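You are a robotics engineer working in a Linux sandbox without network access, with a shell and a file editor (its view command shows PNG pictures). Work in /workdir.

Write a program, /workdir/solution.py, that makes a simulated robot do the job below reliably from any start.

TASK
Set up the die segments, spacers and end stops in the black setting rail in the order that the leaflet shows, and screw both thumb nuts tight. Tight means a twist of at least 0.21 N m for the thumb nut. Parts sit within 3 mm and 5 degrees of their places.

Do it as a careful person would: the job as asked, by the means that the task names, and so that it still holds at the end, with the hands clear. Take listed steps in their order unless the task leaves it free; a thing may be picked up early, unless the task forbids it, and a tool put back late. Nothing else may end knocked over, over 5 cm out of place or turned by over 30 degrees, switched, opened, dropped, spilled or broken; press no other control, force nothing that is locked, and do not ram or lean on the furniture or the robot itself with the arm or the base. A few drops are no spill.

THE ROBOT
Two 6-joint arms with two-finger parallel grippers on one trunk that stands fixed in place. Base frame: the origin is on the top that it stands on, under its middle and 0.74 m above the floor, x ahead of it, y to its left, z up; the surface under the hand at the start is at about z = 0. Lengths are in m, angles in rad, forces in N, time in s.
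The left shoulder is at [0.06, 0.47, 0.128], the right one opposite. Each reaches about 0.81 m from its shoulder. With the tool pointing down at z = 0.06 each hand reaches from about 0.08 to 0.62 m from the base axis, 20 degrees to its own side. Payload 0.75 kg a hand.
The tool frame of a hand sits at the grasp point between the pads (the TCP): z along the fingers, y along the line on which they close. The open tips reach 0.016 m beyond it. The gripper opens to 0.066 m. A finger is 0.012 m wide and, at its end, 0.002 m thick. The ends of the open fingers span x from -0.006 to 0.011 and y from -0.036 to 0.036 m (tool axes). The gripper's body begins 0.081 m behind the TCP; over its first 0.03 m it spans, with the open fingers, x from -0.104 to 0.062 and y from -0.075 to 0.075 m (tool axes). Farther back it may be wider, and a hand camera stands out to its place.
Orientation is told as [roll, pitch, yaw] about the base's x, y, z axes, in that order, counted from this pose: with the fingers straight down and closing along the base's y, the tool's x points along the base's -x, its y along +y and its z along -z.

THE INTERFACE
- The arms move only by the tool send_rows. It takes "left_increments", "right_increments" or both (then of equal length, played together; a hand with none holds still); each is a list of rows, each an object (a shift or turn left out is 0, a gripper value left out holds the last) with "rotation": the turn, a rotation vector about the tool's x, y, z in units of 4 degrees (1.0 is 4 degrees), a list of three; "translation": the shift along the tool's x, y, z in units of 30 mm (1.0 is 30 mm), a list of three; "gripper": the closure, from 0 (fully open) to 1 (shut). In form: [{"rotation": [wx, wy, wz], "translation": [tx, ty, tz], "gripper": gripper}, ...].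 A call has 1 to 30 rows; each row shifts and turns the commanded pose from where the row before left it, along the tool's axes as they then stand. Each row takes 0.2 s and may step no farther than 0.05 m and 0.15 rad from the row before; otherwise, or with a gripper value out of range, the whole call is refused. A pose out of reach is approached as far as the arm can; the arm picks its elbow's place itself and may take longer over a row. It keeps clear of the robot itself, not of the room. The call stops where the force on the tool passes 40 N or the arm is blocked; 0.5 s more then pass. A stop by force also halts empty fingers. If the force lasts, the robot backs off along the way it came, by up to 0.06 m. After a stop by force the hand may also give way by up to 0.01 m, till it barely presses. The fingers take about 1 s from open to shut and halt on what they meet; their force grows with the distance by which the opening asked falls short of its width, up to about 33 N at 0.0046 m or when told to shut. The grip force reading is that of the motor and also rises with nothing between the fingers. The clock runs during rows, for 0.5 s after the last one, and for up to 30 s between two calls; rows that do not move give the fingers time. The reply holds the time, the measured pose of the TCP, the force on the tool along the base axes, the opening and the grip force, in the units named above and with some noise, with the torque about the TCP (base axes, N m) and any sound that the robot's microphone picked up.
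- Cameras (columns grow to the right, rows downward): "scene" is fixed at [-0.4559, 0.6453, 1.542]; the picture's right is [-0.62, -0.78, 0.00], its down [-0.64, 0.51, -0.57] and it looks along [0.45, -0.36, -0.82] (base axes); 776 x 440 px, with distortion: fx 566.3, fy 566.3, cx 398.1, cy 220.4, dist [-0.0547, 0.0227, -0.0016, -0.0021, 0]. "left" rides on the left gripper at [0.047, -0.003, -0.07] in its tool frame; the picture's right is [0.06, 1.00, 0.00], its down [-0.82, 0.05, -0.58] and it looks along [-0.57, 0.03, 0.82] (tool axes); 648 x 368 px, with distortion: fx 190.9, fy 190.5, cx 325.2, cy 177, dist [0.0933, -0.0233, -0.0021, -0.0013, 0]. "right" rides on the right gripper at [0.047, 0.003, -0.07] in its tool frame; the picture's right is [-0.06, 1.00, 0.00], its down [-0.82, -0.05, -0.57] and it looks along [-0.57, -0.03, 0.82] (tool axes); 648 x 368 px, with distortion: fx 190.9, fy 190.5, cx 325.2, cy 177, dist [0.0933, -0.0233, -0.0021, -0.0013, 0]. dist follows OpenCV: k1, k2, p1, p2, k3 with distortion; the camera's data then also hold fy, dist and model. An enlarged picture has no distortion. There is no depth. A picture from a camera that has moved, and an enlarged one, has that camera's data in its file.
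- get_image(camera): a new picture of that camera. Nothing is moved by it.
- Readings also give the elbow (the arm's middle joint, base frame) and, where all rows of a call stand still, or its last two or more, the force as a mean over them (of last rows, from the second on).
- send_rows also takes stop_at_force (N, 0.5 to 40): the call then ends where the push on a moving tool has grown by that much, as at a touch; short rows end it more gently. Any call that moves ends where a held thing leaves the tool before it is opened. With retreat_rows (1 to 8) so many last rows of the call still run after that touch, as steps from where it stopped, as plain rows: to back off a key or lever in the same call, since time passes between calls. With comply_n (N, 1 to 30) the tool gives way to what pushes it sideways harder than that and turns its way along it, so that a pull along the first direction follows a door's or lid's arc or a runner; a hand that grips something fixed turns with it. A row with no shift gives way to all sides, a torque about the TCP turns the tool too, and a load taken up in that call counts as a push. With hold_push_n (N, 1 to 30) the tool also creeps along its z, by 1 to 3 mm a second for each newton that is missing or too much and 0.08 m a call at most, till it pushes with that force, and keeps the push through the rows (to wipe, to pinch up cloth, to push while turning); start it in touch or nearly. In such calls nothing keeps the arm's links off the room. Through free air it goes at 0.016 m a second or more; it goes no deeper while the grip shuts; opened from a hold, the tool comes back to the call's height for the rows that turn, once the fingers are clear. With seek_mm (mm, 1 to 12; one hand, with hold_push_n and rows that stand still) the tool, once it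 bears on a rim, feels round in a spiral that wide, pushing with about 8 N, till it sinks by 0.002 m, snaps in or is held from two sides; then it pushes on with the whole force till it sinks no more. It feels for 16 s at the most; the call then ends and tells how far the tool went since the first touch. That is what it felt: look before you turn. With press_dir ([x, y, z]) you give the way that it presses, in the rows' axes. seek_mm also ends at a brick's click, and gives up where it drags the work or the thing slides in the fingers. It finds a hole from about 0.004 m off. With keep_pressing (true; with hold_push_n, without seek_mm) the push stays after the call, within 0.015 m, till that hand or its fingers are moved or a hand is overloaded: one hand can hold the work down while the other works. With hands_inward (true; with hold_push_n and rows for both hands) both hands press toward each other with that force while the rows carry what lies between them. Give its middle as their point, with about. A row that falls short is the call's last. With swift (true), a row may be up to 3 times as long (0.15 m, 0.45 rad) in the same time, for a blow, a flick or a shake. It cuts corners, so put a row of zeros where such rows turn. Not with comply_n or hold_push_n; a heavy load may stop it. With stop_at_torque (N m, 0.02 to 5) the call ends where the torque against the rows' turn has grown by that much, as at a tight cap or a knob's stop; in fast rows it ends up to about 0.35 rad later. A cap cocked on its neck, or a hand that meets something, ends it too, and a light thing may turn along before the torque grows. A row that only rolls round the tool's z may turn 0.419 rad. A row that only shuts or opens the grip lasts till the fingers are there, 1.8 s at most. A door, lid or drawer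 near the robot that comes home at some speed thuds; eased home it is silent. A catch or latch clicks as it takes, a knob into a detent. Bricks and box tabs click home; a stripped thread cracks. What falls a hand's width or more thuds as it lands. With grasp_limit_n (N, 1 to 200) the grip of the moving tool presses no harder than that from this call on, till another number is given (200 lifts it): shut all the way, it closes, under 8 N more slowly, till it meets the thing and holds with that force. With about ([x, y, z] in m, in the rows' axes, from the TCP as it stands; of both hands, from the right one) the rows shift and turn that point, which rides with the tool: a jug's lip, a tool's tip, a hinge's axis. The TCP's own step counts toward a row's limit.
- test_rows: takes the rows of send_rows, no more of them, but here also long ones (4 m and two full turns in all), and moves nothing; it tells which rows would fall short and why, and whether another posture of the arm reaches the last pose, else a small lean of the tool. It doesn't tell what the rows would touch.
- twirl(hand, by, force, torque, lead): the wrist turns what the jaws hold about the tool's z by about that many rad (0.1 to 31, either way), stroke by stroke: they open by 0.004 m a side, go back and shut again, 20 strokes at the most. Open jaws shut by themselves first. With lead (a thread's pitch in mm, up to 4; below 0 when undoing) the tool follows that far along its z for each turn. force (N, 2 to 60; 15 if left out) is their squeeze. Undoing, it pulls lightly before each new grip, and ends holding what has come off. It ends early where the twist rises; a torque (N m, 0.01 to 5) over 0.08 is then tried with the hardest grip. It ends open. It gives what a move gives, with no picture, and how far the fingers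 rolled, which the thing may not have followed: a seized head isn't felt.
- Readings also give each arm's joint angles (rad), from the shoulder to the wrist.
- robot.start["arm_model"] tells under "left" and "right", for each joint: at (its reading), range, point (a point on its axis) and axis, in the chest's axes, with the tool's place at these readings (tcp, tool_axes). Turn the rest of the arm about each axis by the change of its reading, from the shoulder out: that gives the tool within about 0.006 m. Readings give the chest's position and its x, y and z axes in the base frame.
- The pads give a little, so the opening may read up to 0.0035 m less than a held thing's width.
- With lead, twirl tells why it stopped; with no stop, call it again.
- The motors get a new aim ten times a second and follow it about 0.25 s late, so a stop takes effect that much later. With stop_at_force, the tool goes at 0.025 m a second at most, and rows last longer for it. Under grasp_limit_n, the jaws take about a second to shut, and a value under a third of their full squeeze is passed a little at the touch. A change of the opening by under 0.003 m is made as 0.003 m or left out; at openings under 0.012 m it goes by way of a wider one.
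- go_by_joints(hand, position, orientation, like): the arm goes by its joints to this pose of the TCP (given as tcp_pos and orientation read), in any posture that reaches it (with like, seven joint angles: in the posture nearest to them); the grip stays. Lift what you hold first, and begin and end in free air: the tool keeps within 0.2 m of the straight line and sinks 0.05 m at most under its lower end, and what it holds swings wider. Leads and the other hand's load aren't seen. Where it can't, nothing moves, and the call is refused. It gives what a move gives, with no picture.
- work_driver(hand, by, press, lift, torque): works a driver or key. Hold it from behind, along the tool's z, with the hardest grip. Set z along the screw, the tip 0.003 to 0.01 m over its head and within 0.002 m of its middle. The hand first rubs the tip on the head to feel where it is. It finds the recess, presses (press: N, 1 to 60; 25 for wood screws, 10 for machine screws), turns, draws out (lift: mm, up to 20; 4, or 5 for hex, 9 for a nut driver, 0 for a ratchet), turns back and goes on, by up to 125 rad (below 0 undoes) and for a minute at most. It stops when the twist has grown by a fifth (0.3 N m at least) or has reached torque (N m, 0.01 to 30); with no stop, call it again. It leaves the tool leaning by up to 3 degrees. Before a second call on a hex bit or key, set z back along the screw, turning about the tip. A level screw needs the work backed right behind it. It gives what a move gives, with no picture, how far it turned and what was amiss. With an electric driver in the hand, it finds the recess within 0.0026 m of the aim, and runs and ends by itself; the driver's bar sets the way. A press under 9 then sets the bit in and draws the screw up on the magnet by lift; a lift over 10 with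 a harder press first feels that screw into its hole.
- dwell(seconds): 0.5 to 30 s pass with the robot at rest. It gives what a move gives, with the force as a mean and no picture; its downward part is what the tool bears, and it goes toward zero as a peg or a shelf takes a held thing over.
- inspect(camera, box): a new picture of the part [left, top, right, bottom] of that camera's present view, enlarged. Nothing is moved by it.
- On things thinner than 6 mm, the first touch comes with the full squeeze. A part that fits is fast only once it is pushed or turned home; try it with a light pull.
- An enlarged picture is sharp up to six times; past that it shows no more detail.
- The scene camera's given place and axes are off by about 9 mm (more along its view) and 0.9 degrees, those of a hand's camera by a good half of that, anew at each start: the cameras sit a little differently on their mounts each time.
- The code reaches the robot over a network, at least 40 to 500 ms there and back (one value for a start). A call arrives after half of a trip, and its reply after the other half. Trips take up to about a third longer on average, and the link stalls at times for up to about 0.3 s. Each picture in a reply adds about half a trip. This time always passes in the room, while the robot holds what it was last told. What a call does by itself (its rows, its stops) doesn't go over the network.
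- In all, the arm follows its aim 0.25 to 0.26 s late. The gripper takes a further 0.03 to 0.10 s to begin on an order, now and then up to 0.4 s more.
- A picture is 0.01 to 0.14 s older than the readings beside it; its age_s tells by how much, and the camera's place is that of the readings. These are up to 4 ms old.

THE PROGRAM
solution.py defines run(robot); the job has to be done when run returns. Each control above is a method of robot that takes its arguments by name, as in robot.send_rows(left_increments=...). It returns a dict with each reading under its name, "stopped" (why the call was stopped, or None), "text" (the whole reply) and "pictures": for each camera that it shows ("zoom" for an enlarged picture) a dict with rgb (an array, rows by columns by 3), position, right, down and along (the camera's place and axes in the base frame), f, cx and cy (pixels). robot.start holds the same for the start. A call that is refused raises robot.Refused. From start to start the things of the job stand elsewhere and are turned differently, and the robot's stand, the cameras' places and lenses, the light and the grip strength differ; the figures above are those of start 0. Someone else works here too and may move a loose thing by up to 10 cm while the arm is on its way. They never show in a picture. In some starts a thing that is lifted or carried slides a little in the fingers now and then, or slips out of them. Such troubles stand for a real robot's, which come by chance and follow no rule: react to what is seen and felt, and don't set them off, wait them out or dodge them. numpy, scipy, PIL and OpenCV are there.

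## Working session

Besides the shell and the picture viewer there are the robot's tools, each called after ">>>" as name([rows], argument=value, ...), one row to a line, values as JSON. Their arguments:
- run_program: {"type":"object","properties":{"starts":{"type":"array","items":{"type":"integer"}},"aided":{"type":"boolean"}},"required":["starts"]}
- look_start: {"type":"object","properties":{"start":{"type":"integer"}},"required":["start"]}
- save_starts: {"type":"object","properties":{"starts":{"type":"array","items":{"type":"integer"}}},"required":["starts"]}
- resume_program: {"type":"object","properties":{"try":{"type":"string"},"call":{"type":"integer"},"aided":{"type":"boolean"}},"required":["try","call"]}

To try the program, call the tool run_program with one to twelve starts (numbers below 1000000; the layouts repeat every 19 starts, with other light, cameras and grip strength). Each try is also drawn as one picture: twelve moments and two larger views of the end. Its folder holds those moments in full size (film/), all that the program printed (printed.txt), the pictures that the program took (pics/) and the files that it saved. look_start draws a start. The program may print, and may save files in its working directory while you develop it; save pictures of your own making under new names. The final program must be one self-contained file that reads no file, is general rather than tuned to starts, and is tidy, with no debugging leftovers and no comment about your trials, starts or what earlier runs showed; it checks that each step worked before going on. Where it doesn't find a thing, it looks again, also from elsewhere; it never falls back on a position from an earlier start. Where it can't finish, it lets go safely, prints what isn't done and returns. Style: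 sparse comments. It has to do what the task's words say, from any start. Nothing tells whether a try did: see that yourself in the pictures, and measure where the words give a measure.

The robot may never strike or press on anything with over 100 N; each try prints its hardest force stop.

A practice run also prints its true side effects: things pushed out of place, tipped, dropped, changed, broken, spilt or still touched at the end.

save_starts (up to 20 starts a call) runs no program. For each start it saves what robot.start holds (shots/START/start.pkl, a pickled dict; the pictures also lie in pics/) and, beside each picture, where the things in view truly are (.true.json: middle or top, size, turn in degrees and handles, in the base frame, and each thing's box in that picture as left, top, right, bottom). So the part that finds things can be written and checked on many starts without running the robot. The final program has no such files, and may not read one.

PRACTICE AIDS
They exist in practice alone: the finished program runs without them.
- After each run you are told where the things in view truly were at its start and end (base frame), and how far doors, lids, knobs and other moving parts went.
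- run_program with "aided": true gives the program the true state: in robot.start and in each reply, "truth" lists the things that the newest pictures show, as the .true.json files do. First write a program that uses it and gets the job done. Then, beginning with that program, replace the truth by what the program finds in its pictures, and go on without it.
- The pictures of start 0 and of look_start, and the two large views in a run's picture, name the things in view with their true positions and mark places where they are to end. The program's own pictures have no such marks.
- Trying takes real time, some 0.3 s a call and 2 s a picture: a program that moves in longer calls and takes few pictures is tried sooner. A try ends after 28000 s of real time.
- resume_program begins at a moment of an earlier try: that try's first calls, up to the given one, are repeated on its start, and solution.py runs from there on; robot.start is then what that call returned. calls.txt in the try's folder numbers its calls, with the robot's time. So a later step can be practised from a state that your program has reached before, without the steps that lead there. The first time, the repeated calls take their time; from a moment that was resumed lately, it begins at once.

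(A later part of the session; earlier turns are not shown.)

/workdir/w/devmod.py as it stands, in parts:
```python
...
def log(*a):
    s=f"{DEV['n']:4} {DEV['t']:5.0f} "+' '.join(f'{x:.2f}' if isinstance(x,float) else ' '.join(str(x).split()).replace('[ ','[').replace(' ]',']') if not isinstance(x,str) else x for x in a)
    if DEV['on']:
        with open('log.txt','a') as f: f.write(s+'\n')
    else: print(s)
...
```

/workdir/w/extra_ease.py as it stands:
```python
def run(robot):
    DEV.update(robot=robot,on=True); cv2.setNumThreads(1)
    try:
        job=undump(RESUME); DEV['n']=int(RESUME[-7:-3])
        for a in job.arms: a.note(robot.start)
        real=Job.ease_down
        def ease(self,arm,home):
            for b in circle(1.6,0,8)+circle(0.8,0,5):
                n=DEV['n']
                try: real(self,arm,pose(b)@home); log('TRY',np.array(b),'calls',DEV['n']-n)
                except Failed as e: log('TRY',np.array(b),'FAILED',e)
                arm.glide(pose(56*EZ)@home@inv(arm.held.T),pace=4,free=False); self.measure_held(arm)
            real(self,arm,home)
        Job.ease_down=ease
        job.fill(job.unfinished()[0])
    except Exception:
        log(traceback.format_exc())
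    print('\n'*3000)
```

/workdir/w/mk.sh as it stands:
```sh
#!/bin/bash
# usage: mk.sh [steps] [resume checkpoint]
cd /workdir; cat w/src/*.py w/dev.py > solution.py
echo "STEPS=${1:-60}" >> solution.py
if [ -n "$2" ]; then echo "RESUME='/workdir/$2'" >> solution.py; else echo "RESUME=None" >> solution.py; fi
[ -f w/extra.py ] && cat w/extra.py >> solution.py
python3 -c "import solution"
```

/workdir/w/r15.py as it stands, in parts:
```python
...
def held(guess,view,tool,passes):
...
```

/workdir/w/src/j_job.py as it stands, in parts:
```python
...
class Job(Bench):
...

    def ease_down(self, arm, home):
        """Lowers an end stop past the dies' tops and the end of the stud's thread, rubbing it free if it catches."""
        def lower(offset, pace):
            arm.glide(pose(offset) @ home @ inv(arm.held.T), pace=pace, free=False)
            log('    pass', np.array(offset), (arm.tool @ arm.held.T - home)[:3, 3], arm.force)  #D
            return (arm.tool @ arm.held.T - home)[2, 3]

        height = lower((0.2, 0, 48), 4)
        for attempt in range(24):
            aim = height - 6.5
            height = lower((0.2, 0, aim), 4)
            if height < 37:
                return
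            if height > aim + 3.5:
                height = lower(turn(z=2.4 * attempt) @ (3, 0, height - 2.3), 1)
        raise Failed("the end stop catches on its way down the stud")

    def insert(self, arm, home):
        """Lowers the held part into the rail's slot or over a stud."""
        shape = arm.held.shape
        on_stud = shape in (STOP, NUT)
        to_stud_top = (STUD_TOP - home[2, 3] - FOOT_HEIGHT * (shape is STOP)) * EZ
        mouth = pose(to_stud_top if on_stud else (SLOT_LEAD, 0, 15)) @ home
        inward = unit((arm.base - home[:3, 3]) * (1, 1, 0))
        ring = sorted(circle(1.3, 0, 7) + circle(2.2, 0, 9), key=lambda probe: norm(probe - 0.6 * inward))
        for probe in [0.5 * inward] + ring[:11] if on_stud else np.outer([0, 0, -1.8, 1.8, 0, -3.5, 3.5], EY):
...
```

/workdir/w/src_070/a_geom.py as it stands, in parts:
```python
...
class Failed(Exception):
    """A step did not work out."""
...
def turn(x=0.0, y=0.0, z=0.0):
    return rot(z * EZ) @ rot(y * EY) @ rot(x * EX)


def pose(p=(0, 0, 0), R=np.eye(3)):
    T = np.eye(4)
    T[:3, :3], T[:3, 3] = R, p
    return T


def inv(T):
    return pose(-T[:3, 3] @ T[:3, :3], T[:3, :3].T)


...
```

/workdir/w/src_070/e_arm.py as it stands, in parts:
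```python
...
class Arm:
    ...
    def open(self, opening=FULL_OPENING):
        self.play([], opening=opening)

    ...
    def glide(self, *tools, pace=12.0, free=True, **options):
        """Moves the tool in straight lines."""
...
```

```bash
cd /workdir; grep -n "STOP\b" w/src/b_shapes.py | head; sed -n '/def end_stop/,/^$/p' w/src/b_shapes.py; grep -E "TRY|pass" runs/074*/log.txt | head -120
```

```text
223:SPACER, STOP, NUT = make_spacer(), make_stop(), make_nut()
227:PARTS = [*DIES.values(), SPACER, STOP, NUT]
  84   210     pass [0.2 0. 48.] [-0.8 -1.2 48.4] [-0.2 0.4 3.]
  85   211     pass [0.2 0. 41.9] [-0.7 -1.1 42.1] [-0.2 -1.3 2.5]
  86   213     pass [0.2 0. 35.6] [-0.9 -1.1 39.7] [1.4 -2.5 16.4]
  87   215     pass [-2.2 2. 37.4] [-0.7 -1.1 39.8] [-6.4 4.3 2.4]
  88   216     pass [0.2 0. 33.3] [-0.6 -1. 39.7] [1.7 -1.8 18.5]
  89   218     pass [0.3 -3. 37.4] [-0.6 -1.1 39.7] [2.6 0.1 5.1]
  90   220     pass [0.2 0. 33.2] [-0.6 -1.1 39.7] [-5.4 6. 10.7]
  91   222     pass [1.8 2.4 37.4] [-0.6 -1.2 39.7] [-12. 13.9 -0.7]
  92   224     pass [0.2 0. 33.2] [-0.7 -1. 39.6] [0.1 -0.3 18.6]
  93   226     pass [-3. -0.5 37.3] [-0.7 -1.1 39.7] [6.1 -8.2 7.]
  94   227     pass [0.2 0. 33.2] [-0.7 -1.1 39.7] [-4.3 4.9 12.2]
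  95   229     pass [2.5 -1.6 37.4] [-0.8 -1. 39.7] [-10.9 15.8 -0.1]
  96   231     pass [0.2 0. 33.2] [-0.7 -1. 39.6] [0. -1.7 18.6]
  97   233     pass [-0.8 2.9 37.3] [-0.7 -1.2 39.7] [-14.6 14.2 -0.8]
  98   234     pass [0.2 0. 33.2] [-0.8 -1. 39.6] [1.4 0.2 18.6]
  99   236     pass [-1.4 -2.7 37.3] [-1.7 -2.8 38.1] [6.4 -6.8 -0.5]
 100   238     pass [0.2 0. 31.6] [-0.6 -1.1 34.1] [-11.4 14. 0.5]
 100   238 TRY [1.5 0.6 0.] calls 17
 103   242     pass [0.2 0. 48.] [0.1 -2. 48.2] [3.3 -5.2 2.3]
 104   244     pass [0.2 0. 41.7] [0.2 -2. 43.7] [-2.5 0.9 5.3]
 105   245     pass [0.2 0. 37.2] [0.3 -1.9 39.5] [-1.6 -0.3 11.1]
 106   247     pass [0.2 0. 33.] [0.4 -1.8 39.4] [-1.6 -0.4 17.]
 107   249     pass [0.3 -3. 37.1] [0.4 -1.9 39.4] [7.7 -6.1 3.]
 108   250     pass [0.2 0. 32.9] [0.4 -1.8 39.4] [-1.3 1.1 18.1]
 109   253     pass [1.8 2.4 37.1] [0.3 -1.8 39.5] [-15.4 16.7 -0.6]
 110   254     pass [0.2 0. 33.] [0.3 -1.8 39.3] [2.2 -3.3 11.3]
 111   256     pass [-3. -0.5 37.] [0.4 -1.8 39.4] [5.3 -9.6 5.5]
 112   258     pass [0.2 0. 32.9] [0.3 -1.8 39.4] [-3.3 1.3 16.1]
 113   260     pass [2.5 -1.6 37.1] [0.4 -1.7 39.4] [-9.1 12. 0.5]
 114   261     pass [0.2 0. 32.9] [0.4 -1.7 39.4] [-2.9 1.2 18.1]
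 115   264     pass [-0.8 2.9 37.1] [0.5 -1.8 39.5] [-14.6 13.2 0.2]
 116   265     pass [0.2 0. 33.] [0.5 -1.7 39.3] [-0.4 -0.8 18.4]
 117   267     pass [-1.4 -2.7 37.] [0.6 -1.9 39.4] [6.9 -9.5 5.5]
 118   268     pass [0.2 0. 32.9] [0.7 -1.7 39.4] [-13.3 13.5 4.6]
 119   271     pass [2.8 1. 37.1] [0.4 -1.8 39.5] [-13.9 15.1 0.1]
 120   272     pass [0.2 0. 33.] [0.5 -1.8 39.4] [-1.7 0.9 19.2]
 121   274     pass [-2.8 1.1 37.1] [0.6 -1.8 39.4] [3.4 -7. 9.2]
 122   276     pass [0.2 0. 32.9] [0.5 -1.7 39.3] [0.1 -1.1 18.1]
 123   278     pass [1.3 -2.7 37.] [0.5 -1.8 39.4] [-7.3 10.4 0.3]
 124   279     pass [0.2 0. 32.9] [0.5 -1.6 39.3] [-0.6 -1.5 18.3]
 125   282     pass [0.9 2.9 37.] [0.4 -1.8 39.4] [-14.6 14.5 1.3]
 126   283     pass [0.2 0. 32.9] [0.5 -1.8 39.3] [0. 0.1 18.]
 127   285     pass [-2.6 -1.5 37.] [0.4 -1.8 39.3] [7.5 -9.9 1.9]
 128   287     pass [0.2 0. 32.8] [0.5 -1.7 39.4] [-8.7 9.2 7.1]
 129   289     pass [2.9 -0.6 37.1] [0.4 -1.7 39.4] [-12.1 15. 0.5]
 130   290     pass [0.2 0. 32.9] [0.4 -1.7 39.3] [-1.6 1.4 18.6]
 131   292     pass [-1.7 2.5 37.] [0.5 -1.8 39.4] [-8. 6. 2.1]
 132   294     pass [0.2 0. 32.9] [0.5 -1.8 39.3] [-1.3 0.1 19.4]
 133   296     pass [-0.4 -3. 37.] [0.6 -1.8 39.3] [8.3 -8. 4.]
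 134   297     pass [0.2 0. 32.8] [0.7 -1.6 39.3] [-13.4 14.5 9.5]
 135   300     pass [2.3 1.9 37.] [0.4 -1.8 39.4] [-14.4 16. 0.4]
 136   301     pass [0.2 0. 32.9] [0.5 -1.7 39.3] [0.7 -0.9 14.8]
 137   303     pass [-3. 0.1 37.] [0.5 -1.9 39.4] [3.2 -5.7 3.3]
 138   305     pass [0.2 0. 32.9] [0.5 -1.7 39.3] [-1.3 0.7 15.1]
 139   306     pass [2.1 -2.1 37.] [0.3 -1.8 39.4] [-8.5 13. 1.2]
 140   308     pass [0.2 0. 32.9] [0.4 -1.7 39.2] [-0.8 1. 18.9]
 141   310     pass [-0.1 3. 36.9] [0.5 -1.8 39.4] [-16.7 15.6 2.5]
 142   312     pass [0.2 0. 32.9] [0.6 -1.6 39.2] [-2.2 -0.3 19.9]
 143   314     pass [-1.9 -2.3 36.9] [0.7 -1.9 39.3] [6.1 -7.8 5.]
 144   316     pass [0.2 0. 32.8] [0.6 -1.7 39.3] [-3. 3. 12.1]
 145   318     pass [3. 0.4 37.] [0.4 -1.7 39.4] [-11.2 15.2 -0.1]
 146   319     pass [0.2 0. 32.9] [0.5 -1.7 39.2] [-3. 1.8 18.]
 147   322     pass [-2.5 1.7 36.9] [0.6 -1.7 39.3] [-5.7 2.6 0.8]
 148   323     pass [0.2 0. 32.8] [0.5 -1.7 39.2] [-2.6 0.4 18.2]
 149   325     pass [0.7 -2.9 36.9] [0.6 -1.8 39.2] [3.2 -3.1 7.1]
 149   325 TRY [0.6 1.5 0.] FAILED the end stop catches on its way down the stud
 152   329     pass [0.2 0. 48.] [-0. -2. 45.3] [6.5 -9.3 0.2]
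 153   331     pass [0.2 0. 38.8] [-0.5 -1.9 40.] [-0.1 -1.6 12.9]
 154   332     pass [0.2 0. 33.5] [-0.3 -1.7 39.9] [-2.4 2. 17.7]
 155   334     pass [-2.2 2. 37.6] [0. -1.8 40.] [-6.7 2.4 2.7]
 156   336     pass [0.2 0. 33.5] [0.1 -1.8 40.] [-3.2 3.1 14.4]
 157   338     pass [0.3 -3. 37.7] [0.2 -1.9 40.1] [6.6 -6. 3.]
 158   340     pass [0.2 0. 33.6] [0.5 -2.2 35.2] [-0.3 -1.9 3.4]
 158   340 TRY [-0.6 1.5 0.] calls 7
 161   344     pass [0.2 0. 48.] [1. -1.3 46.5] [6.4 -8.7 -0.3]
 162   346     pass [0.2 0. 40.] [0.9 -0.9 40.2] [0. -1. 3.4]
 163   347     pass [0.2 0. 33.7] [0.8 -0.9 39.7] [0.4 -1.9 18.]
 164   350     pass [-2.2 2. 37.4] [1.1 -0.9 39.8] [-3.2 -0.3 2.7]
 165   351     pass [0.2 0. 33.3] [1.1 -0.8 39.8] [-4.1 2.2 14.5]
 166   353     pass [0.3 -3. 37.5] [0.5 -2.7 38.6] [4.3 -4.8 1.5]
 167   355     pass [0.2 0. 32.1] [0.9 -1.2 32.1] [-0.6 0. 2.6]
 167   355 TRY [-1.5 0.6 0.] calls 7
 170   360     pass [0.2 0. 48.] [0.7 -0.3 46.5] [5.3 -8. -2.]
 171   361     pass [0.2 0. 40.] [0.4 -0. 42.5] [1.7 -1.8 2.3]
 172   363     pass [0.2 0. 36.] [0.8 0.1 39.8] [1.1 -1.4 13.8]
 173   365     pass [-2.2 2. 37.5] [0.8 -0. 39.8] [0.8 -5.4 3.7]
 174   366     pass [0.2 0. 33.3] [0.7 0.2 39.8] [-1.2 0.7 13.4]
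 175   368     pass [0.3 -3. 37.5] [0.8 0. 39.8] [8.2 -9.3 7.8]
 176   370     pass [0.2 0. 33.3] [0.5 -0.8 33.1] [-2.2 1.1 0.]
 176   370 TRY [-1.5 -0.6 0.] calls 7
 179   374     pass [0.2 0. 48.] [-0.5 0.8 45.] [7.1 -8.5 -1.1]
 180   376     pass [0.2 0. 38.5] [-0.1 0.4 38.7] [4.7 -5.9 0.1]
 181   378     pass [0.2 0. 32.2] [-0.6 0.5 33.5] [1.9 -1.7 3.5]
 181   378 TRY [-0.6 -1.5 0.] calls 3
 184   382     pass [0.2 0. 48.] [0.1 1. 49.4] [5.5 -6.4 0.1]
 185   384     pass [0.2 0. 42.9] [-0.7 0.4 43.2] [-1.3 0.4 0.8]
 186   385     pass [0.2 0. 36.7] [-0.4 0.8 37.9] [0.4 -1.5 2.2]
 187   387     pass [0.2 0. 31.4] [-0.2 0.8 32.8] [0.7 -0.3 2.2]
 187   387 TRY [0.6 -1.5 0.] calls 4
 190   391     pass [0.2 0. 48.] [-1.2 -0.3 46.8] [7.9 -9.6 -0.4]
 191   393     pass [0.2 0. 40.3] [-1. 0.3 40.4] [-0.4 0.9 4.5]
 192   394     pass [0.2 0. 33.9] [-1. 0.5 39.9] [-1.1 2.4 18.6]
 193   396     pass [-2.2 2. 37.6] [-0.8 0.4 40.] [0. -3.6 9.2]
 194   398     pass [0.2 0. 33.5] [-0.9 0.5 39.9] [1. -0.4 18.2]
 195   400     pass [0.3 -3. 37.6] [-0.8 0.4 40.] [6.5 -5.8 7.5]
 196   402     pass [0.2 0. 33.5] [-0.8 0.5 40.] [0. 0.9 18.8]
 197   404     pass [1.8 2.4 37.7] [-1.1 0.3 40.] [-15.4 17.5 0.8]
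 198   405     pass [0.2 0. 33.5] [-0.7 0.4 40.] [3.4 -5.3 6.4]
 199   407     pass [-3. -0.5 37.7] [-0.7 0.3 40.] [6.5 -8.2 6.4]
 200   409     pass [0.2 0. 33.5] [-0.7 0.4 40.1] [-9.6 12.2 6.]
 201   411     pass [2.5 -1.6 37.8] [-0.8 0.4 40.] [-8.1 13.2 -0.8]
 202   412     pass [0.2 0. 33.5] [-0.8 0.5 39.9] [0.5 0.1 19.6]
 203   415     pass [-0.8 2.9 37.6] [-0.7 0.5 40.] [-11.5 10.9 0.7]
 204   416     pass [0.2 0. 33.5] [-0.7 0.5 39.9] [-0.3 -1.3 18.3]
 205   418     pass [-1.4 -2.7 37.6] [-0.5 0.1 39.8] [6.5 -5.8 3.9]
 206   420     pass [0.2 0. 33.3] [-0.7 0.2 36.1] [-11.5 11.8 0.3]
 206   420 TRY [1.5 -0.6 0.] calls 17
 209   424     pass [0.2 0. 48.] [0.2 -1.2 47.1] [5.2 -8. 0.2]
 210   426     pass [0.2 0. 40.6] [-0.3 -1. 41.2] [0.9 -3.8 2.3]
 211   427     pass [0.2 0. 34.7] [-0.2 -0.9 39.8] [-2.3 1.6 13.9]
```

```bash
cd /workdir; python3 - <<'E'
import re
p='w/src/j_job.py'; s=open(p).read()
a=s.index("    def ease_down"); b=s.index("    def insert(")
s=s[:a]+'''    def ease_down(self, arm, home):
        """Lowers an end stop past the dies' tops and the end of the stud's thread, rubbing it free if it catches."""
        def lower(offset, pace):
            arm.glide(pose(offset) @ home @ inv(arm.held.T), pace=pace, free=False)
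            log('    pass', np.array(offset), (arm.tool @ arm.held.T - home)[:3, 3], arm.force)  #D
            return (arm.tool @ arm.held.T - home)[:3, 3]

        aim = (0.2, 0, 48)
        spot = lower(aim, 4)
        for attempt in range(24):
            aim = (*aim[:2], spot[2] - 6.5)
            spot = lower(aim, 4)
            if spot[2] < 37:
                return
            if spot[2] > aim[2] + 3.5:
                aim = spot = lower(spot + turn(z=2.4 * attempt) @ (3, 0, -2.3), 1)
        raise Failed("the end stop catches on its way down the stud")

'''+s[b:]
open(p,'w').write(s)
E
cp w/extra_ease.py w/extra.py; w/mk.sh 3 runs/071_start570/c0063.pk; rm w/extra.py
python3 - <<'E'
from PIL import Image
ims=[Image.open(f'/workdir/runs/075_start576/pics/{n}_zoom.png').convert('RGB') for n in (748,751,754,757)]
ims=[i.resize((640,int(640*i.height/i.width))) for i in ims]
h=max(i.height for i in ims)
o=Image.new('RGB',(1280,2*h))
for k,i in enumerate(ims): o.paste(i,(640*(k%2),h*(k//2)))
o.save('/workdir/w/audit576.png')
E
```

```text
(no output)
```

View /workdir/w/audit576.png

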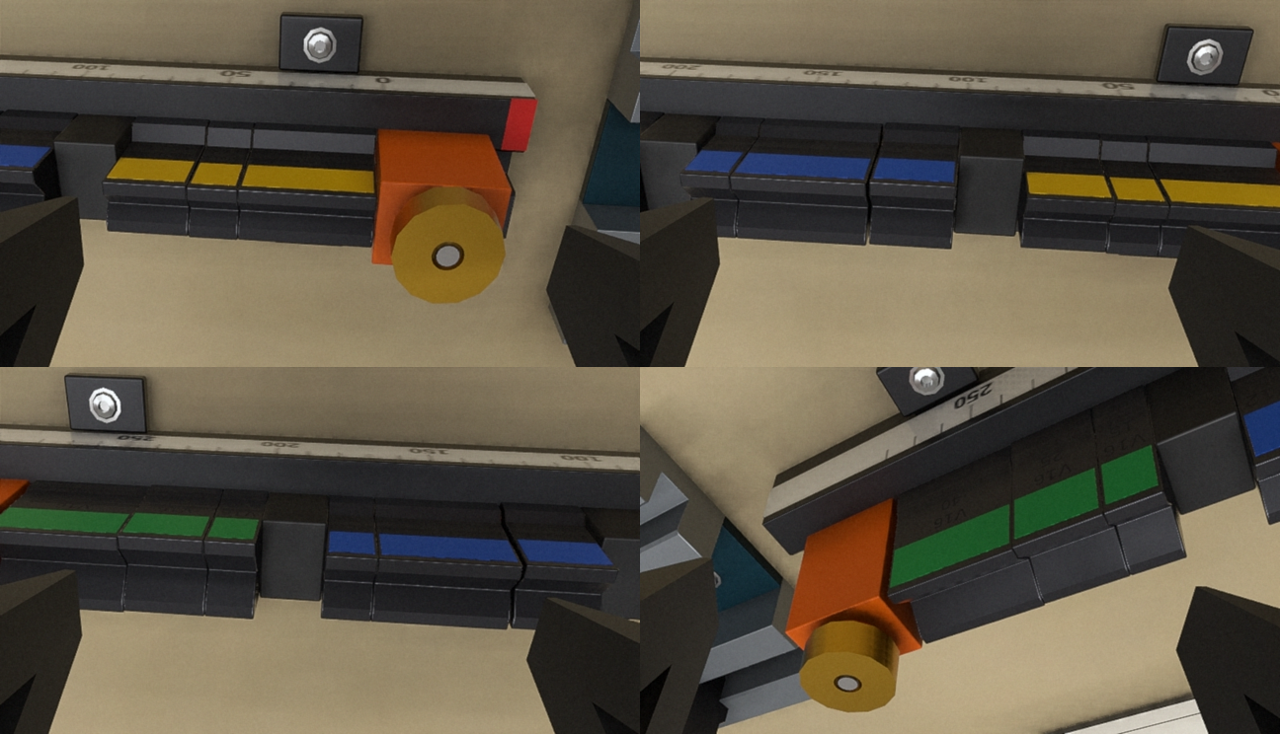

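>>> resume_program(try="071_start570", call=63, aided=true)

```text
start 570: the program ran to its end; ended at 425 s after 151 calls; force stops 0; side effects: none; picture: runs/076_start570/film.png
truly, at the start (base frame, m): end stop middle [0.318, 0.412, 0.047], turned -90.0 degrees; long yellow die segment middle [0.273, -0.101, 0.031], turned 38.0 degrees; short yellow die segment middle [0.317, 0.349, 0.044], turned -90.0 degrees; middle yellow die segment middle [0.265, 0.246, 0.031], turned 120.0 degrees; spacer block middle [0.264, 0.383, 0.022], turned -1.0 degrees; middle blue die segment middle [0.352, -0.242, 0.027], turned 26.0 degrees; long blue die segment middle [0.285, 0.074, 0.031], turned -58.0 degrees; short blue die segment middle [0.403, 0.371, 0.044], turned -90.0 degrees; spacer block middle [0.462, -0.305, 0.022], turned 9.0 degrees; short green die segment middle [0.317, -0.408, 0.044], turned -90.0 degrees; middle green die segment middle [0.205, -0.038, 0.031], turned 46.0 degrees; long green die segment middle [0.446, -0.114, 0.013], turned -112.0 degrees; end stop middle [0.318, -0.472, 0.047], turned -90.0 degrees; thumb nut middle [0.133, 0.124, 0.009], turned -127.0 degrees; thumb nut middle [0.514, -0.209, 0.009], turned -59.0 degrees; longest yellow die segment middle [0.402, 0.302, 0.044], turned -90.0 degrees
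truly, at the end (base frame, m): end stop middle [0.36, 0.129, 0.047], turned -90.0 degrees; long yellow die segment middle [0.273, -0.101, 0.031], turned 38.0 degrees; short yellow die segment middle [0.317, 0.349, 0.044], turned -90.0 degrees; middle yellow die segment middle [0.265, 0.246, 0.031], turned 120.0 degrees; spacer block middle [0.264, 0.383, 0.022], turned -1.0 degrees; middle blue die segment middle [0.352, -0.242, 0.027], turned 26.0 degrees; long blue die segment middle [0.285, 0.074, 0.031], turned -58.0 degrees; short blue die segment middle [0.403, 0.371, 0.044], turned -90.0 degrees; spacer block middle [0.462, -0.305, 0.022], turned 9.0 degrees; short green die segment middle [0.317, -0.408, 0.044], turned -90.0 degrees; middle green die segment middle [0.205, -0.038, 0.031], turned 46.0 degrees; long green die segment middle [0.446, -0.114, 0.013], turned -112.0 degrees; end stop middle [0.318, -0.472, 0.047], turned -90.0 degrees; thumb nut middle [0.133, 0.124, 0.009], turned -127.0 degrees; thumb nut middle [0.514, -0.209, 0.009], turned -59.0 degrees; longest yellow die segment middle [0.402, 0.302, 0.044], turned -90.0 degrees
```

```bash
cd /workdir; cp w/final_070.py solution.py; grep -E "TRY|PLACED" runs/076*/log.txt
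```

```text
  89   219 TRY [1.5 0.6 0.] calls 7
 100   238 TRY [0.6 1.5 0.] calls 9
 111   256 TRY [-0.6 1.5 0.] calls 9
 116   264 TRY [-1.5 0.6 0.] calls 3
 121   272 TRY [-1.5 -0.6 0.] calls 3
 126   280 TRY [-0.6 -1.5 0.] calls 3
 131   288 TRY [0.6 -1.5 0.] calls 3
 140   302 TRY [1.5 -0.6 0.] calls 7
 150   319 TRY [0.6 0.5 0.] calls 8
 169   352 TRY [-0.2 0.8 0.] calls 17
 181   372 TRY [-0.8 0. 0.] calls 10
 191   388 TRY [-0.2 -0.8 0.] calls 8
 201   404 TRY [0.6 -0.5 0.] calls 8
 214   425   PLACED end stop [-0.6 0.5 0.]
```

```bash
cd /workdir; grep -E "TRY|pass|held" runs/076*/log.txt | sed -n '60,135p'; cp w/extra_ease.py w/extra.py; w/mk.sh 3 runs/063_start544/c0626.pk; rm w/extra.py
```

```text
 140   302     pass [-0.8 -1.5 31.] [-0.6 -1.1 29.9] [1.2 -1.9 2.5]
 140   302 TRY [1.5 -0.6 0.] calls 7
 142   305     held end stop n 209 sup 0.97 moved [0.1 0. -0.] [-0. 0.5 -0.1] at [-158.8 0.8 101.6]
 143   307     pass [0.2 0. 48.] [0.3 -1. 50.8] [-1.2 0.2 4.1]
 144   309     pass [0.2 0. 44.3] [-0. -1.1 44.8] [-1.3 1.1 3.8]
 145   310     pass [0.2 0. 38.3] [0. -1. 40.] [-1.4 -0.2 10.6]
 146   312     pass [0.2 0. 33.5] [0.2 -0.9 40.] [-0.8 0.7 18.8]
 147   314     pass [0.5 -3.9 37.7] [0.3 -0.9 40.] [8.8 -6.5 2.1]
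 148   315     pass [0.3 -0.9 33.5] [0.3 -1. 40.] [-2.3 1.8 16.4]
 149   318     pass [2.1 1.4 37.7] [-0. -1.1 39.8] [-12.2 13.3 0.7]
 150   319     pass [-0. -1.1 33.3] [-0.2 -1.8 31.4] [7.2 -8.8 -0.9]
 150   319 TRY [0.6 0.5 0.] calls 8
 152   322     held end stop n 224 sup 0.97 moved [0. 0. 2.2] [-0.2 0.1 0.2] at [-158.9 0.9 99.9]
 153   324     pass [0.2 0. 48.] [1.1 -1.3 47.7] [0.7 -2.8 2.4]
 154   325     pass [0.2 0. 41.2] [1.1 -1.2 40.8] [-0.6 0. 4.6]
 155   327     pass [0.2 0. 34.3] [0.8 -1. 39.7] [1.4 -1.8 17.4]
 156   329     pass [-1.4 1. 37.4] [1. -1.1 39.7] [3.4 -7.1 9.2]
 157   330     pass [1. -1.1 33.2] [0.9 -0.9 39.7] [0.4 0.6 16.1]
 158   332     pass [1.2 -3.9 37.4] [0.8 -1. 39.7] [7.1 -5.1 9.5]
 159   334     pass [0.8 -1. 33.2] [1. -1.1 39.7] [-1.3 0.2 16.9]
 160   336     pass [2.9 1.3 37.4] [1. -1.2 39.7] [-10.8 11.5 -0.6]
 161   338     pass [1. -1.2 33.2] [1. -1.1 39.7] [3.7 -3.4 13.4]
 162   340     pass [-1.9 -1.6 37.4] [1. -1.2 39.8] [1.8 -4.4 -0.8]
 163   341     pass [1. -1.2 33.3] [0.9 -1. 39.7] [-5.8 7.3 10.9]
 164   343     pass [3.4 -2.6 37.4] [0.9 -1.1 39.7] [-7. 13.5 -1.4]
 165   344     pass [0.9 -1.1 33.2] [0.9 -1.1 39.7] [0.8 -1. 16.9]
 166   346     pass [0.1 1.8 37.4] [1. -1.1 39.7] [-8.5 5.8 5.3]
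 167   348     pass [1. -1.1 33.2] [1.2 -0.9 39.6] [-1. 1.5 19.5]
 168   350     pass [-0.1 -3.5 37.3] [1.2 -1. 39.7] [5.7 -5.6 3.4]
 169   352     pass [1.2 -1. 33.2] [1.2 -1.2 33.8] [-7.1 6.5 1.8]
 169   352 TRY [-0.2 0.8 0.] calls 17
 171   354     held end stop n 205 sup 0.97 moved [0.1 -0. -0.3] [0.1 0.4 -0.1] at [-158.6 1.1 101.5]
 172   356     pass [0.2 0. 48.] [1.5 -0.6 48.7] [5.7 -8.7 1.2]
 173   358     pass [0.2 0. 42.2] [1.2 -0.2 43.6] [0.7 -4.8 1.7]
 174   360     pass [0.2 0. 37.1] [1.7 -0.4 39.9] [-1. -0.4 11.]
 175   361     pass [0.2 0. 33.4] [1.8 -0.2 39.8] [-2.5 1.8 18.7]
 176   363     pass [2. -3.2 37.5] [1.9 -0.4 39.8] [6.6 -5. 4.8]
 177   365     pass [1.9 -0.4 33.3] [1.8 -0.2 39.8] [-1.9 0.8 17.2]
 178   367     pass [3.6 2.1 37.5] [1.6 -0.3 39.8] [-14.6 14.1 0.5]
 179   368     pass [1.6 -0.3 33.3] [2. -0.3 39.8] [4.1 -5.3 5.3]
 180   370     pass [-1. -0.8 37.5] [1.9 -0.4 39.8] [7.5 -9.3 4.6]
 181   372     pass [1.9 -0.4 33.3] [1.5 -0.7 33.2] [0. 0.5 2.3]
 181   372 TRY [-0.8 0. 0.] calls 10
 183   374     held end stop n 205 sup 0.98 moved [0.1 -0. -0.] [0. 0.2 -0.] at [-158.8 1. 102.4]
 184   376     pass [0.2 0. 48.] [1. 0.4 49.] [6.6 -7.2 -0.6]
 185   378     pass [0.2 0. 42.5] [1. 0.4 43.4] [3.7 -6.6 1.5]
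 186   379     pass [0.2 0. 36.9] [1. 0.4 39.9] [0.7 -3.6 16.5]
 187   381     pass [0.2 0. 33.4] [1.1 0.5 39.9] [1.6 -0.6 19.7]
 188   383     pass [1.4 -2.5 37.6] [1.1 0.5 39.9] [4. -2.7 4.6]
 189   384     pass [1.1 0.5 33.4] [1.1 0.5 40.] [-7.5 7.7 8.]
 190   386     pass [2.9 2.9 37.7] [0.8 0.2 39.9] [-13.5 14.5 0.5]
 191   388     pass [0.8 0.2 33.4] [1. 0. 32.6] [4.8 -8.3 0.3]
 191   388 TRY [-0.2 -0.8 0.] calls 8
 193   390     held end stop n 206 sup 0.97 moved [0.1 0. -0.] [0. 0.3 -0.] at [-159.3 1. 103.3]
 194   393     pass [0.2 0. 48.] [0.1 -0. 50.3] [5.4 -6.8 0.5]
 195   394     pass [0.2 0. 43.8] [-0.2 -0.2 45.2] [-1.1 1.2 0.1]
 196   396     pass [0.2 0. 38.7] [0.2 -0. 39.8] [1.3 -2.2 11.8]
 197   397     pass [0.2 0. 33.3] [0.1 0.1 39.8] [-2.1 1.8 18.7]
 198   399     pass [0.4 -2.9 37.5] [0.2 -0.3 39.8] [7. -6.1 0.]
 199   401     pass [0.2 -0.3 33.3] [0.4 -0.3 39.7] [-0.4 1.3 19.]
 200   402     pass [2.2 2.1 37.4] [-0.1 0. 39.1] [-13. 15.1 0.3]
 201   404     pass [-0.1 0. 32.6] [-0.2 -0.1 31.8] [6.2 -7.8 -0.4]
 201   404 TRY [0.6 -0.5 0.] calls 8
 203   407     held end stop n 206 sup 0.96 moved [0.1 -0. -0.] [0. 0.4 -0.] at [-158.5 1.1 102.2]
 204   409     pass [0.2 0. 48.] [0.5 -0.5 47.5] [6.8 -9.2 -0.4]
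 205   410     pass [0.2 0. 41.] [0.7 -0.7 41.1] [-1.4 0.7 4.1]
 206   412     pass [0.2 0. 34.6] [0.7 -0.5 39.9] [1.5 -2.3 16.7]
 207   414     pass [-1.5 1.6 37.6] [0.7 -0.5 40.] [-0.3 -3.2 5.4]
 208   415     pass [0.7 -0.5 33.5] [0.8 -0.5 39.9] [-0.1 0. 19.2]
 209   417     pass [1. -3.5 37.6] [0.8 -0.5 39.9] [8.8 -6.8 7.1]
 210   419     pass [0.8 -0.5 33.4] [-0. -0.7 32.1] [-1.8 0.1 1.1]
```

>>> resume_program(try="063_start544", call=626, aided=true)

```text
start 544: the program ran to its end; ended at 1085 s after 150 calls; force stops 0; side effects: none; picture: runs/077_start544/film.png
truly, at the start (base frame, m): end stop middle [0.317, 0.412, 0.047], turned -90.0 degrees; long yellow die segment middle [0.379, 0.508, 0.031], turned 148.0 degrees; short yellow die segment middle [0.317, 0.349, 0.044], turned -90.0 degrees; middle yellow die segment middle [0.272, -0.025, 0.031], turned -137.0 degrees; spacer block middle [0.237, 0.36, 0.022], turned -120.0 degrees; middle blue die segment middle [0.429, -0.063, 0.031], turned 93.0 degrees; long blue die segment middle [0.263, 0.089, 0.012], turned 90.0 degrees; short blue die segment middle [0.402, 0.371, 0.044], turned -90.0 degrees; spacer block middle [0.263, -0.172, 0.01], turned 73.0 degrees; short green die segment middle [0.318, -0.408, 0.044], turned -90.0 degrees; middle green die segment middle [0.267, -0.226, 0.031], turned 45.0 degrees; long green die segment middle [0.183, -0.014, 0.031], turned 127.0 degrees; end stop middle [0.318, -0.472, 0.047], turned -90.0 degrees; thumb nut middle [0.192, -0.139, 0.009], turned -111.0 degrees; thumb nut middle [0.261, -0.127, 0.009], turned -24.0 degrees; longest yellow die segment middle [0.402, 0.302, 0.044], turned -90.0 degrees
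truly, at the end (base frame, m): end stop middle [0.36, 0.129, 0.047], turned -90.0 degrees; long yellow die segment middle [0.36, 0.091, 0.044], turned 90.0 degrees; short yellow die segment middle [0.36, 0.064, 0.044], turned -90.0 degrees; middle yellow die segment middle [0.36, 0.044, 0.044], turned -90.0 degrees; spacer block middle [0.36, 0.021, 0.035], turned 90.0 degrees; middle blue die segment middle [0.36, -0.002, 0.044], turned 90.0 degrees; long blue die segment middle [0.36, -0.034, 0.044], turned 90.0 degrees; short blue die segment middle [0.36, -0.062, 0.044], turned -90.0 degrees; spacer block middle [0.36, -0.079, 0.035], turned -90.0 degrees; short green die segment middle [0.36, -0.097, 0.044], turned -90.0 degrees; middle green die segment middle [0.36, -0.117, 0.044], turned 90.0 degrees; long green die segment middle [0.36, -0.151, 0.044], turned -90.0 degrees; end stop middle [0.36, -0.19, 0.047], turned -90.0 degrees; thumb nut middle [0.192, -0.139, 0.009], turned -111.0 degrees; thumb nut middle [0.36, 0.13, 0.083], turned -28.0 degrees; longest blue die segment middle [0.403, -0.337, 0.044], turned -90.0 degrees
```

```bash
cd /workdir; cp w/final_070.py solution.py; grep -E "TRY|PLACED|pass|Error|Failed" runs/077*/log.txt | head -120
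```

```text
 650   924     pass [0.2 0. 48.] [-0.5 0.6 49.6] [0.6 1.7 2.7]
 651   925     pass [0.2 0. 43.1] [-0.6 0.2 43.3] [-1.3 0.3 0.7]
 652   926     pass [0.2 0. 36.8] [-0.4 0.3 37.9] [0.8 1.4 2.7]
 653   928     pass [0.2 0. 31.4] [-0.6 0.7 32.3] [0.3 1.9 2.5]
 653   928 TRY [1.5 0.6 0.] calls 4
 656   931     pass [0.2 0. 48.] [-0.6 0. 50.] [-1. 1.4 2.7]
 657   932     pass [0.2 0. 43.5] [-0.5 -0.1 45.3] [-1.8 1.3 3.7]
 658   933     pass [0.2 0. 38.8] [0.5 -0.2 41.] [-0.9 1.5 2.6]
 659   935     pass [0.2 0. 34.5] [0.1 -0.4 35.6] [-1.5 -0.7 3.4]
 659   935 TRY [0.6 1.5 0.] calls 4
 662   938     pass [0.2 0. 48.] [0.3 0.1 49.2] [-1.3 0.6 2.4]
 663   939     pass [0.2 0. 42.7] [0. -0. 45.9] [-1.5 -0.4 11.8]
 664   940     pass [0.2 0. 39.4] [0.1 0. 45.7] [-0.8 0.5 17.1]
 665   942     pass [-2.1 2. 43.4] [0.2 -0.2 46.] [-12.7 -9.6 1.2]
 666   944     pass [0.2 -0.2 39.5] [0.1 0. 45.7] [-1. 0.8 15.7]
 667   945     pass [0.4 -3. 43.4] [0.2 -0.1 45.8] [4.1 1.1 4.9]
 668   946     pass [0.2 -0.1 39.3] [0. -0. 45.7] [-5.6 -5.4 9.7]
 669   948     pass [1.8 2.3 43.4] [0.6 -0.2 46.] [-10.7 -4.7 -2.4]
 670   949     pass [0.6 -0.2 39.5] [0.9 -0. 40.] [0.7 0.6 6.7]
 671   950     pass [0.6 -0.2 33.5] [-0.4 -0.2 39.7] [-0.2 0.2 16.8]
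 672   952     pass [2.1 -1.8 37.4] [-0.4 -0.1 39.8] [6.2 7.5 8.7]
 673   953     pass [-0.4 -0.1 33.3] [-0.6 0.1 39.5] [-15.2 -12.3 9.1]
 674   955     pass [-1.4 3. 37.2] [-0.2 -0.3 39.5] [-11.3 -8.6 -0.9]
 675   956     pass [-0.2 -0.3 33.] [-0.1 -0. 33.3] [0.6 1.2 2.2]
 675   956 TRY [-0.6 1.5 0.] calls 14
 678   960     pass [0.2 0. 48.] [1. 0.6 46.] [6.2 6. 0.4]
 679   961     pass [0.2 0. 39.5] [0.8 0.8 45.6] [-1.8 -3.7 17.1]
 680   962     pass [3.8 0.8 43.3] [1. 0.9 45.7] [0.3 4.7 5.]
 681   964     pass [1. 0.9 39.2] [0.9 0.9 45.6] [-3.4 -1.8 15.5]
 682   965     pass [-1.4 3. 43.3] [0.9 0.8 45.9] [-14.4 -11.5 0.7]
 683   967     pass [0.9 0.8 39.4] [0.9 0.8 45.5] [-1.2 -0.4 16.5]
 684   968     pass [1.1 -2.2 43.2] [1. 0.8 45.5] [7.1 4.9 8.2]
 685   969     pass [1. 0.8 39.] [0.9 0.9 45.5] [-6.8 -7. 9.6]
 686   971     pass [2.8 3.3 43.2] [0.9 0.7 45.6] [-11. -5.3 -0.3]
 687   972     pass [0.9 0.7 39.1] [1. 0.9 45.5] [-3.8 -5.2 14.2]
 688   974     pass [-2. 0.4 43.2] [1. 0.8 45.7] [-9.8 -12.2 0.]
 689   975     pass [1. 0.8 39.2] [1.1 0.7 45.5] [-1.1 -0.3 16.2]
 690   977     pass [3.6 -0.9 43.2] [3.1 -1.1 43.3] [3.7 6.3 2.3]
 691   978     pass [3.1 -1.1 36.8] [2.8 -0.4 38.1] [0.1 2.5 4.]
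 692   979     pass [3.1 -1.1 31.6] [2.6 -0.2 34.7] [1.6 2.8 6.5]
 692   979 TRY [-1.5 0.6 0.] calls 15
 695   983     pass [0.2 0. 48.] [0.9 0.3 50.6] [-5.8 -7.6 -2.2]
 696   984     pass [0.2 0. 44.1] [0.8 0.3 45.9] [0.6 -1.2 4.3]
 697   985     pass [0.2 0. 39.4] [0.8 0.5 45.6] [-1. -0.9 17.5]
 698   987     pass [-1.4 2.6 43.3] [1. 2. 45.8] [-10.2 -11.6 1.3]
 699   988     pass [1. 2. 39.3] [0.8 2.2 45.5] [-2.2 -1.6 15.]
 700   990     pass [1.1 -0.7 43.2] [0.9 2.2 45.6] [7. 2. 7.6]
 701   991     pass [0.9 2.2 39.1] [0.8 2.3 45.5] [-7.9 -7.7 9.4]
 702   992     pass [2.7 4.7 43.2] [0.9 2. 45.9] [-10.6 -6.1 -0.1]
 703   994     pass [0.9 2. 39.4] [0.8 2.2 45.6] [-1.7 -1.9 17.5]
 704   995     pass [-2.2 1.7 43.3] [1.1 1.9 46.] [-9.4 -12.4 -1.5]
 705   996     pass [1.1 1.9 39.5] [0.9 2.1 45.6] [-1.6 0.4 15.2]
 706   998     pass [3.5 0.5 43.3] [1.3 2. 45.6] [6.6 6.9 6.3]
 707   999     pass [1.3 2. 39.1] [1.1 2.1 45.5] [-2.3 -1.8 17.]
 708  1001     pass [0.3 5. 43.2] [1.1 1.9 45.7] [-12.9 -9.1 1.]
 709  1002     pass [1.1 1.9 39.2] [1.1 2.2 45.4] [-0.2 -1.3 18.]
 710  1004     pass [-0.3 -0.4 43.1] [1.1 2.1 45.5] [-4.8 -7.3 1.3]
 711  1005     pass [1.1 2.1 39.] [1.1 2.2 45.2] [-5.9 -2.1 14.3]
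 712  1007     pass [3.9 3.2 42.9] [2.5 1.9 44.6] [-5.8 -1.2 -0.4]
 713  1008     pass [2.5 1.9 38.1] [2.1 2. 38.1] [0.7 0.2 3.5]
 714  1009     pass [2.5 1.9 31.6] [1.9 2. 31.7] [-1.1 1.6 3.3]
 714  1009 TRY [-1.5 -0.6 0.] calls 20
 717  1013     pass [0.2 0. 48.] [1. 1.2 47.7] [1.9 0.8 1.9]
 718  1014     pass [0.2 0. 41.2] [0.7 1.1 41.5] [0.5 1.2 3.]
 719  1015     pass [0.2 0. 35.] [0.4 1.3 36.7] [2.9 1. 2.9]
 719  1015 TRY [-0.6 -1.5 0.] calls 3
 722  1019     pass [0.2 0. 48.] [-0.1 1. 47.4] [6.9 4.6 1.1]
 723  1020     pass [0.2 0. 40.9] [-0.3 1.3 42.2] [0.6 1. 2.7]
 724  1022     pass [0.2 0. 35.7] [0.4 1.1 36.5] [1.9 1.4 1.7]
 724  1022 TRY [0.6 -1.5 0.] calls 3
 727  1025     pass [0.2 0. 48.] [-0.5 0.2 48.6] [2.2 4.9 2.5]
 728  1026     pass [0.2 0. 42.1] [-0.5 0.1 42.4] [1. 1.1 1.7]
 729  1027     pass [0.2 0. 35.9] [-0.7 0.5 36.9] [0.5 1.4 2.3]
 729  1027 TRY [1.5 -0.6 0.] calls 3
 732  1030     pass [0.2 0. 48.] [-0.2 0.2 47.4] [1.2 1.5 0.8]
 733  1032     pass [0.2 0. 40.9] [0.4 -0.8 38.8] [0.6 1.1 1.2]
 734  1033     pass [0.2 0. 32.3] [0.5 0.1 32.3] [0.8 1.4 2.7]
 734  1033 TRY [0.6 0.5 0.] calls 3
 737  1036     pass [0.2 0. 48.] [0.4 0.4 48.6] [0.7 1. 3.4]
 738  1038     pass [0.2 0. 42.1] [0.5 0.6 43.5] [0.8 0.4 2.1]
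 739  1039     pass [0.2 0. 37.] [0.4 -0.8 37.8] [0.4 -0.1 2.7]
 740  1040     pass [0.2 0. 31.3] [0.3 -0.8 32.4] [1. 1.7 2.5]
 740  1040 TRY [-0.2 0.8 0.] calls 4
 743  1043     pass [0.2 0. 48.] [0.5 0.7 48.7] [1.6 1. 3.1]
 744  1045     pass [0.2 0. 42.2] [0.4 1.5 45.4] [-0.2 -0.5 14.4]
 745  1046     pass [0.2 0. 38.9] [0.3 1.8 45.3] [-0.1 -3.8 15.8]
 746  1048     pass [-1.9 3.8 43.] [0.4 1.6 45.6] [-11.5 -10.9 0.9]
 747  1049     pass [0.4 1.6 39.1] [0.3 1.7 45.3] [-0.1 0.6 15.7]
 748  1050     pass [0.6 -1.3 43.] [0.5 1.5 45.3] [7.2 4.8 6.9]
 749  1052     pass [0.5 1.5 38.8] [0.2 1.8 45.1] [-9.6 -9. 8.4]
 750  1053     pass [2.1 4.2 42.8] [0.3 1.7 45.3] [-10.3 -5.9 0.9]
 751  1055     pass [0.3 1.7 38.8] [0.3 1.8 45.1] [-0.8 -1.5 17.6]
 752  1056     pass [-2.6 1.3 42.8] [0.4 1.7 45.4] [-9.4 -11.3 0.8]
 753  1058     pass [0.4 1.7 38.9] [0.4 1.8 45.1] [-2.1 -1.8 17.1]
 754  1059     pass [2.9 0.2 42.8] [1.6 0.9 45.3] [1.6 1.3 0.6]
 755  1060     pass [1.6 0.9 38.8] [1.9 0.8 39.2] [0.6 0. 1.6]
 756  1062     pass [1.6 0.9 32.7] [0.6 1.4 33.6] [1.1 2.1 2.7]
 756  1062 TRY [-0.8 0. 0.] calls 14
 759  1065     pass [0.2 0. 48.] [1.1 0.5 48.3] [2.4 1.8 2.5]
 760  1066     pass [0.2 0. 41.8] [1. 0.6 42.4] [1.1 0.8 1.2]
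 761  1068     pass [0.2 0. 35.9] [0.5 0.6 36.2] [1.1 0.5 3.]
 761  1068 TRY [-0.2 -0.8 0.] calls 3
 764  1071     pass [0.2 0. 48.] [0.6 0.4 47.2] [2.4 3.3 2.8]
 765  1072     pass [0.2 0. 40.7] [0.6 0.1 40.7] [1.7 0.4 1.8]
 766  1073     pass [0.2 0. 34.2] [0.1 0.3 35.1] [0.9 2.1 2.2]
 766  1073 TRY [0.6 -0.5 0.] calls 3
 769  1077     pass [0.2 0. 48.] [1.1 -0.4 48.4] [3.1 1.4 2.6]
 770  1078     pass [0.2 0. 41.9] [0.2 0.6 44.] [1.4 0.2 1.5]
 771  1079     pass [0.2 0. 37.5] [1.1 -0.4 38.5] [2. 2.3 2.2]
 772  1080     pass [0.2 0. 32.] [-0.2 1.3 33.1] [-5.3 -4.8 -1.7]
 776  1085   PLACED end stop [-0.5 -0.3 0.5]
```

```bash
cd /workdir; python3 - <<'E'
p='w/src/j_job.py'; s=open(p).read()
s=s.replace('''                aim = spot = lower(spot + turn(z=2.4 * attempt) @ (3, 0, -2.3), 1)
''','''                off_the_dies, rub = (1.2 * np.sign(home[0, 3]), 0, 3), turn(z=2.4 * attempt) @ (3, 0, -2.3)
                aim = spot = lower(spot + (off_the_dies if spot[2] > 43 and attempt < 6 else rub), 1)
''')
open(p,'w').write(s)
E
cp w/extra_ease.py w/extra.py; w/mk.sh 3 runs/063_start544/c0626.pk; rm w/extra.py
```

```text
(no output)
```

>>> resume_program(try="063_start544", call=626, aided=true)

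```text
start 544: the program ran to its end; ended at 1048 s after 123 calls; force stops 0; side effects: none; picture: runs/078_start544/film.png
truly, at the start (base frame, m): end stop middle [0.317, 0.412, 0.047], turned -90.0 degrees; long yellow die segment middle [0.379, 0.508, 0.031], turned 148.0 degrees; short yellow die segment middle [0.317, 0.349, 0.044], turned -90.0 degrees; middle yellow die segment middle [0.272, -0.025, 0.031], turned -137.0 degrees; spacer block middle [0.237, 0.36, 0.022], turned -120.0 degrees; middle blue die segment middle [0.429, -0.063, 0.031], turned 93.0 degrees; long blue die segment middle [0.263, 0.089, 0.012], turned 90.0 degrees; short blue die segment middle [0.402, 0.371, 0.044], turned -90.0 degrees; spacer block middle [0.263, -0.172, 0.01], turned 73.0 degrees; short green die segment middle [0.318, -0.408, 0.044], turned -90.0 degrees; middle green die segment middle [0.267, -0.226, 0.031], turned 45.0 degrees; long green die segment middle [0.183, -0.014, 0.031], turned 127.0 degrees; end stop middle [0.318, -0.472, 0.047], turned -90.0 degrees; thumb nut middle [0.192, -0.139, 0.009], turned -111.0 degrees; thumb nut middle [0.261, -0.127, 0.009], turned -24.0 degrees; longest yellow die segment middle [0.402, 0.302, 0.044], turned -90.0 degrees
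truly, at the end (base frame, m): end stop middle [0.36, 0.129, 0.047], turned -90.0 degrees; long yellow die segment middle [0.36, 0.091, 0.044], turned 90.0 degrees; short yellow die segment middle [0.36, 0.064, 0.044], turned -90.0 degrees; middle yellow die segment middle [0.36, 0.044, 0.044], turned -90.0 degrees; spacer block middle [0.36, 0.021, 0.035], turned 90.0 degrees; middle blue die segment middle [0.36, -0.002, 0.044], turned 90.0 degrees; long blue die segment middle [0.36, -0.034, 0.044], turned 90.0 degrees; short blue die segment middle [0.36, -0.062, 0.044], turned -90.0 degrees; spacer block middle [0.36, -0.079, 0.035], turned -90.0 degrees; short green die segment middle [0.36, -0.097, 0.044], turned -90.0 degrees; middle green die segment middle [0.36, -0.117, 0.044], turned 90.0 degrees; long green die segment middle [0.36, -0.151, 0.044], turned -90.0 degrees; end stop middle [0.36, -0.189, 0.047], turned -90.0 degrees; thumb nut middle [0.192, -0.139, 0.009], turned -111.0 degrees; thumb nut middle [0.36, 0.13, 0.083], turned -28.0 degrees; leaflet middle [0.587, -0.064, 0.133], turned -88.0 degrees
```

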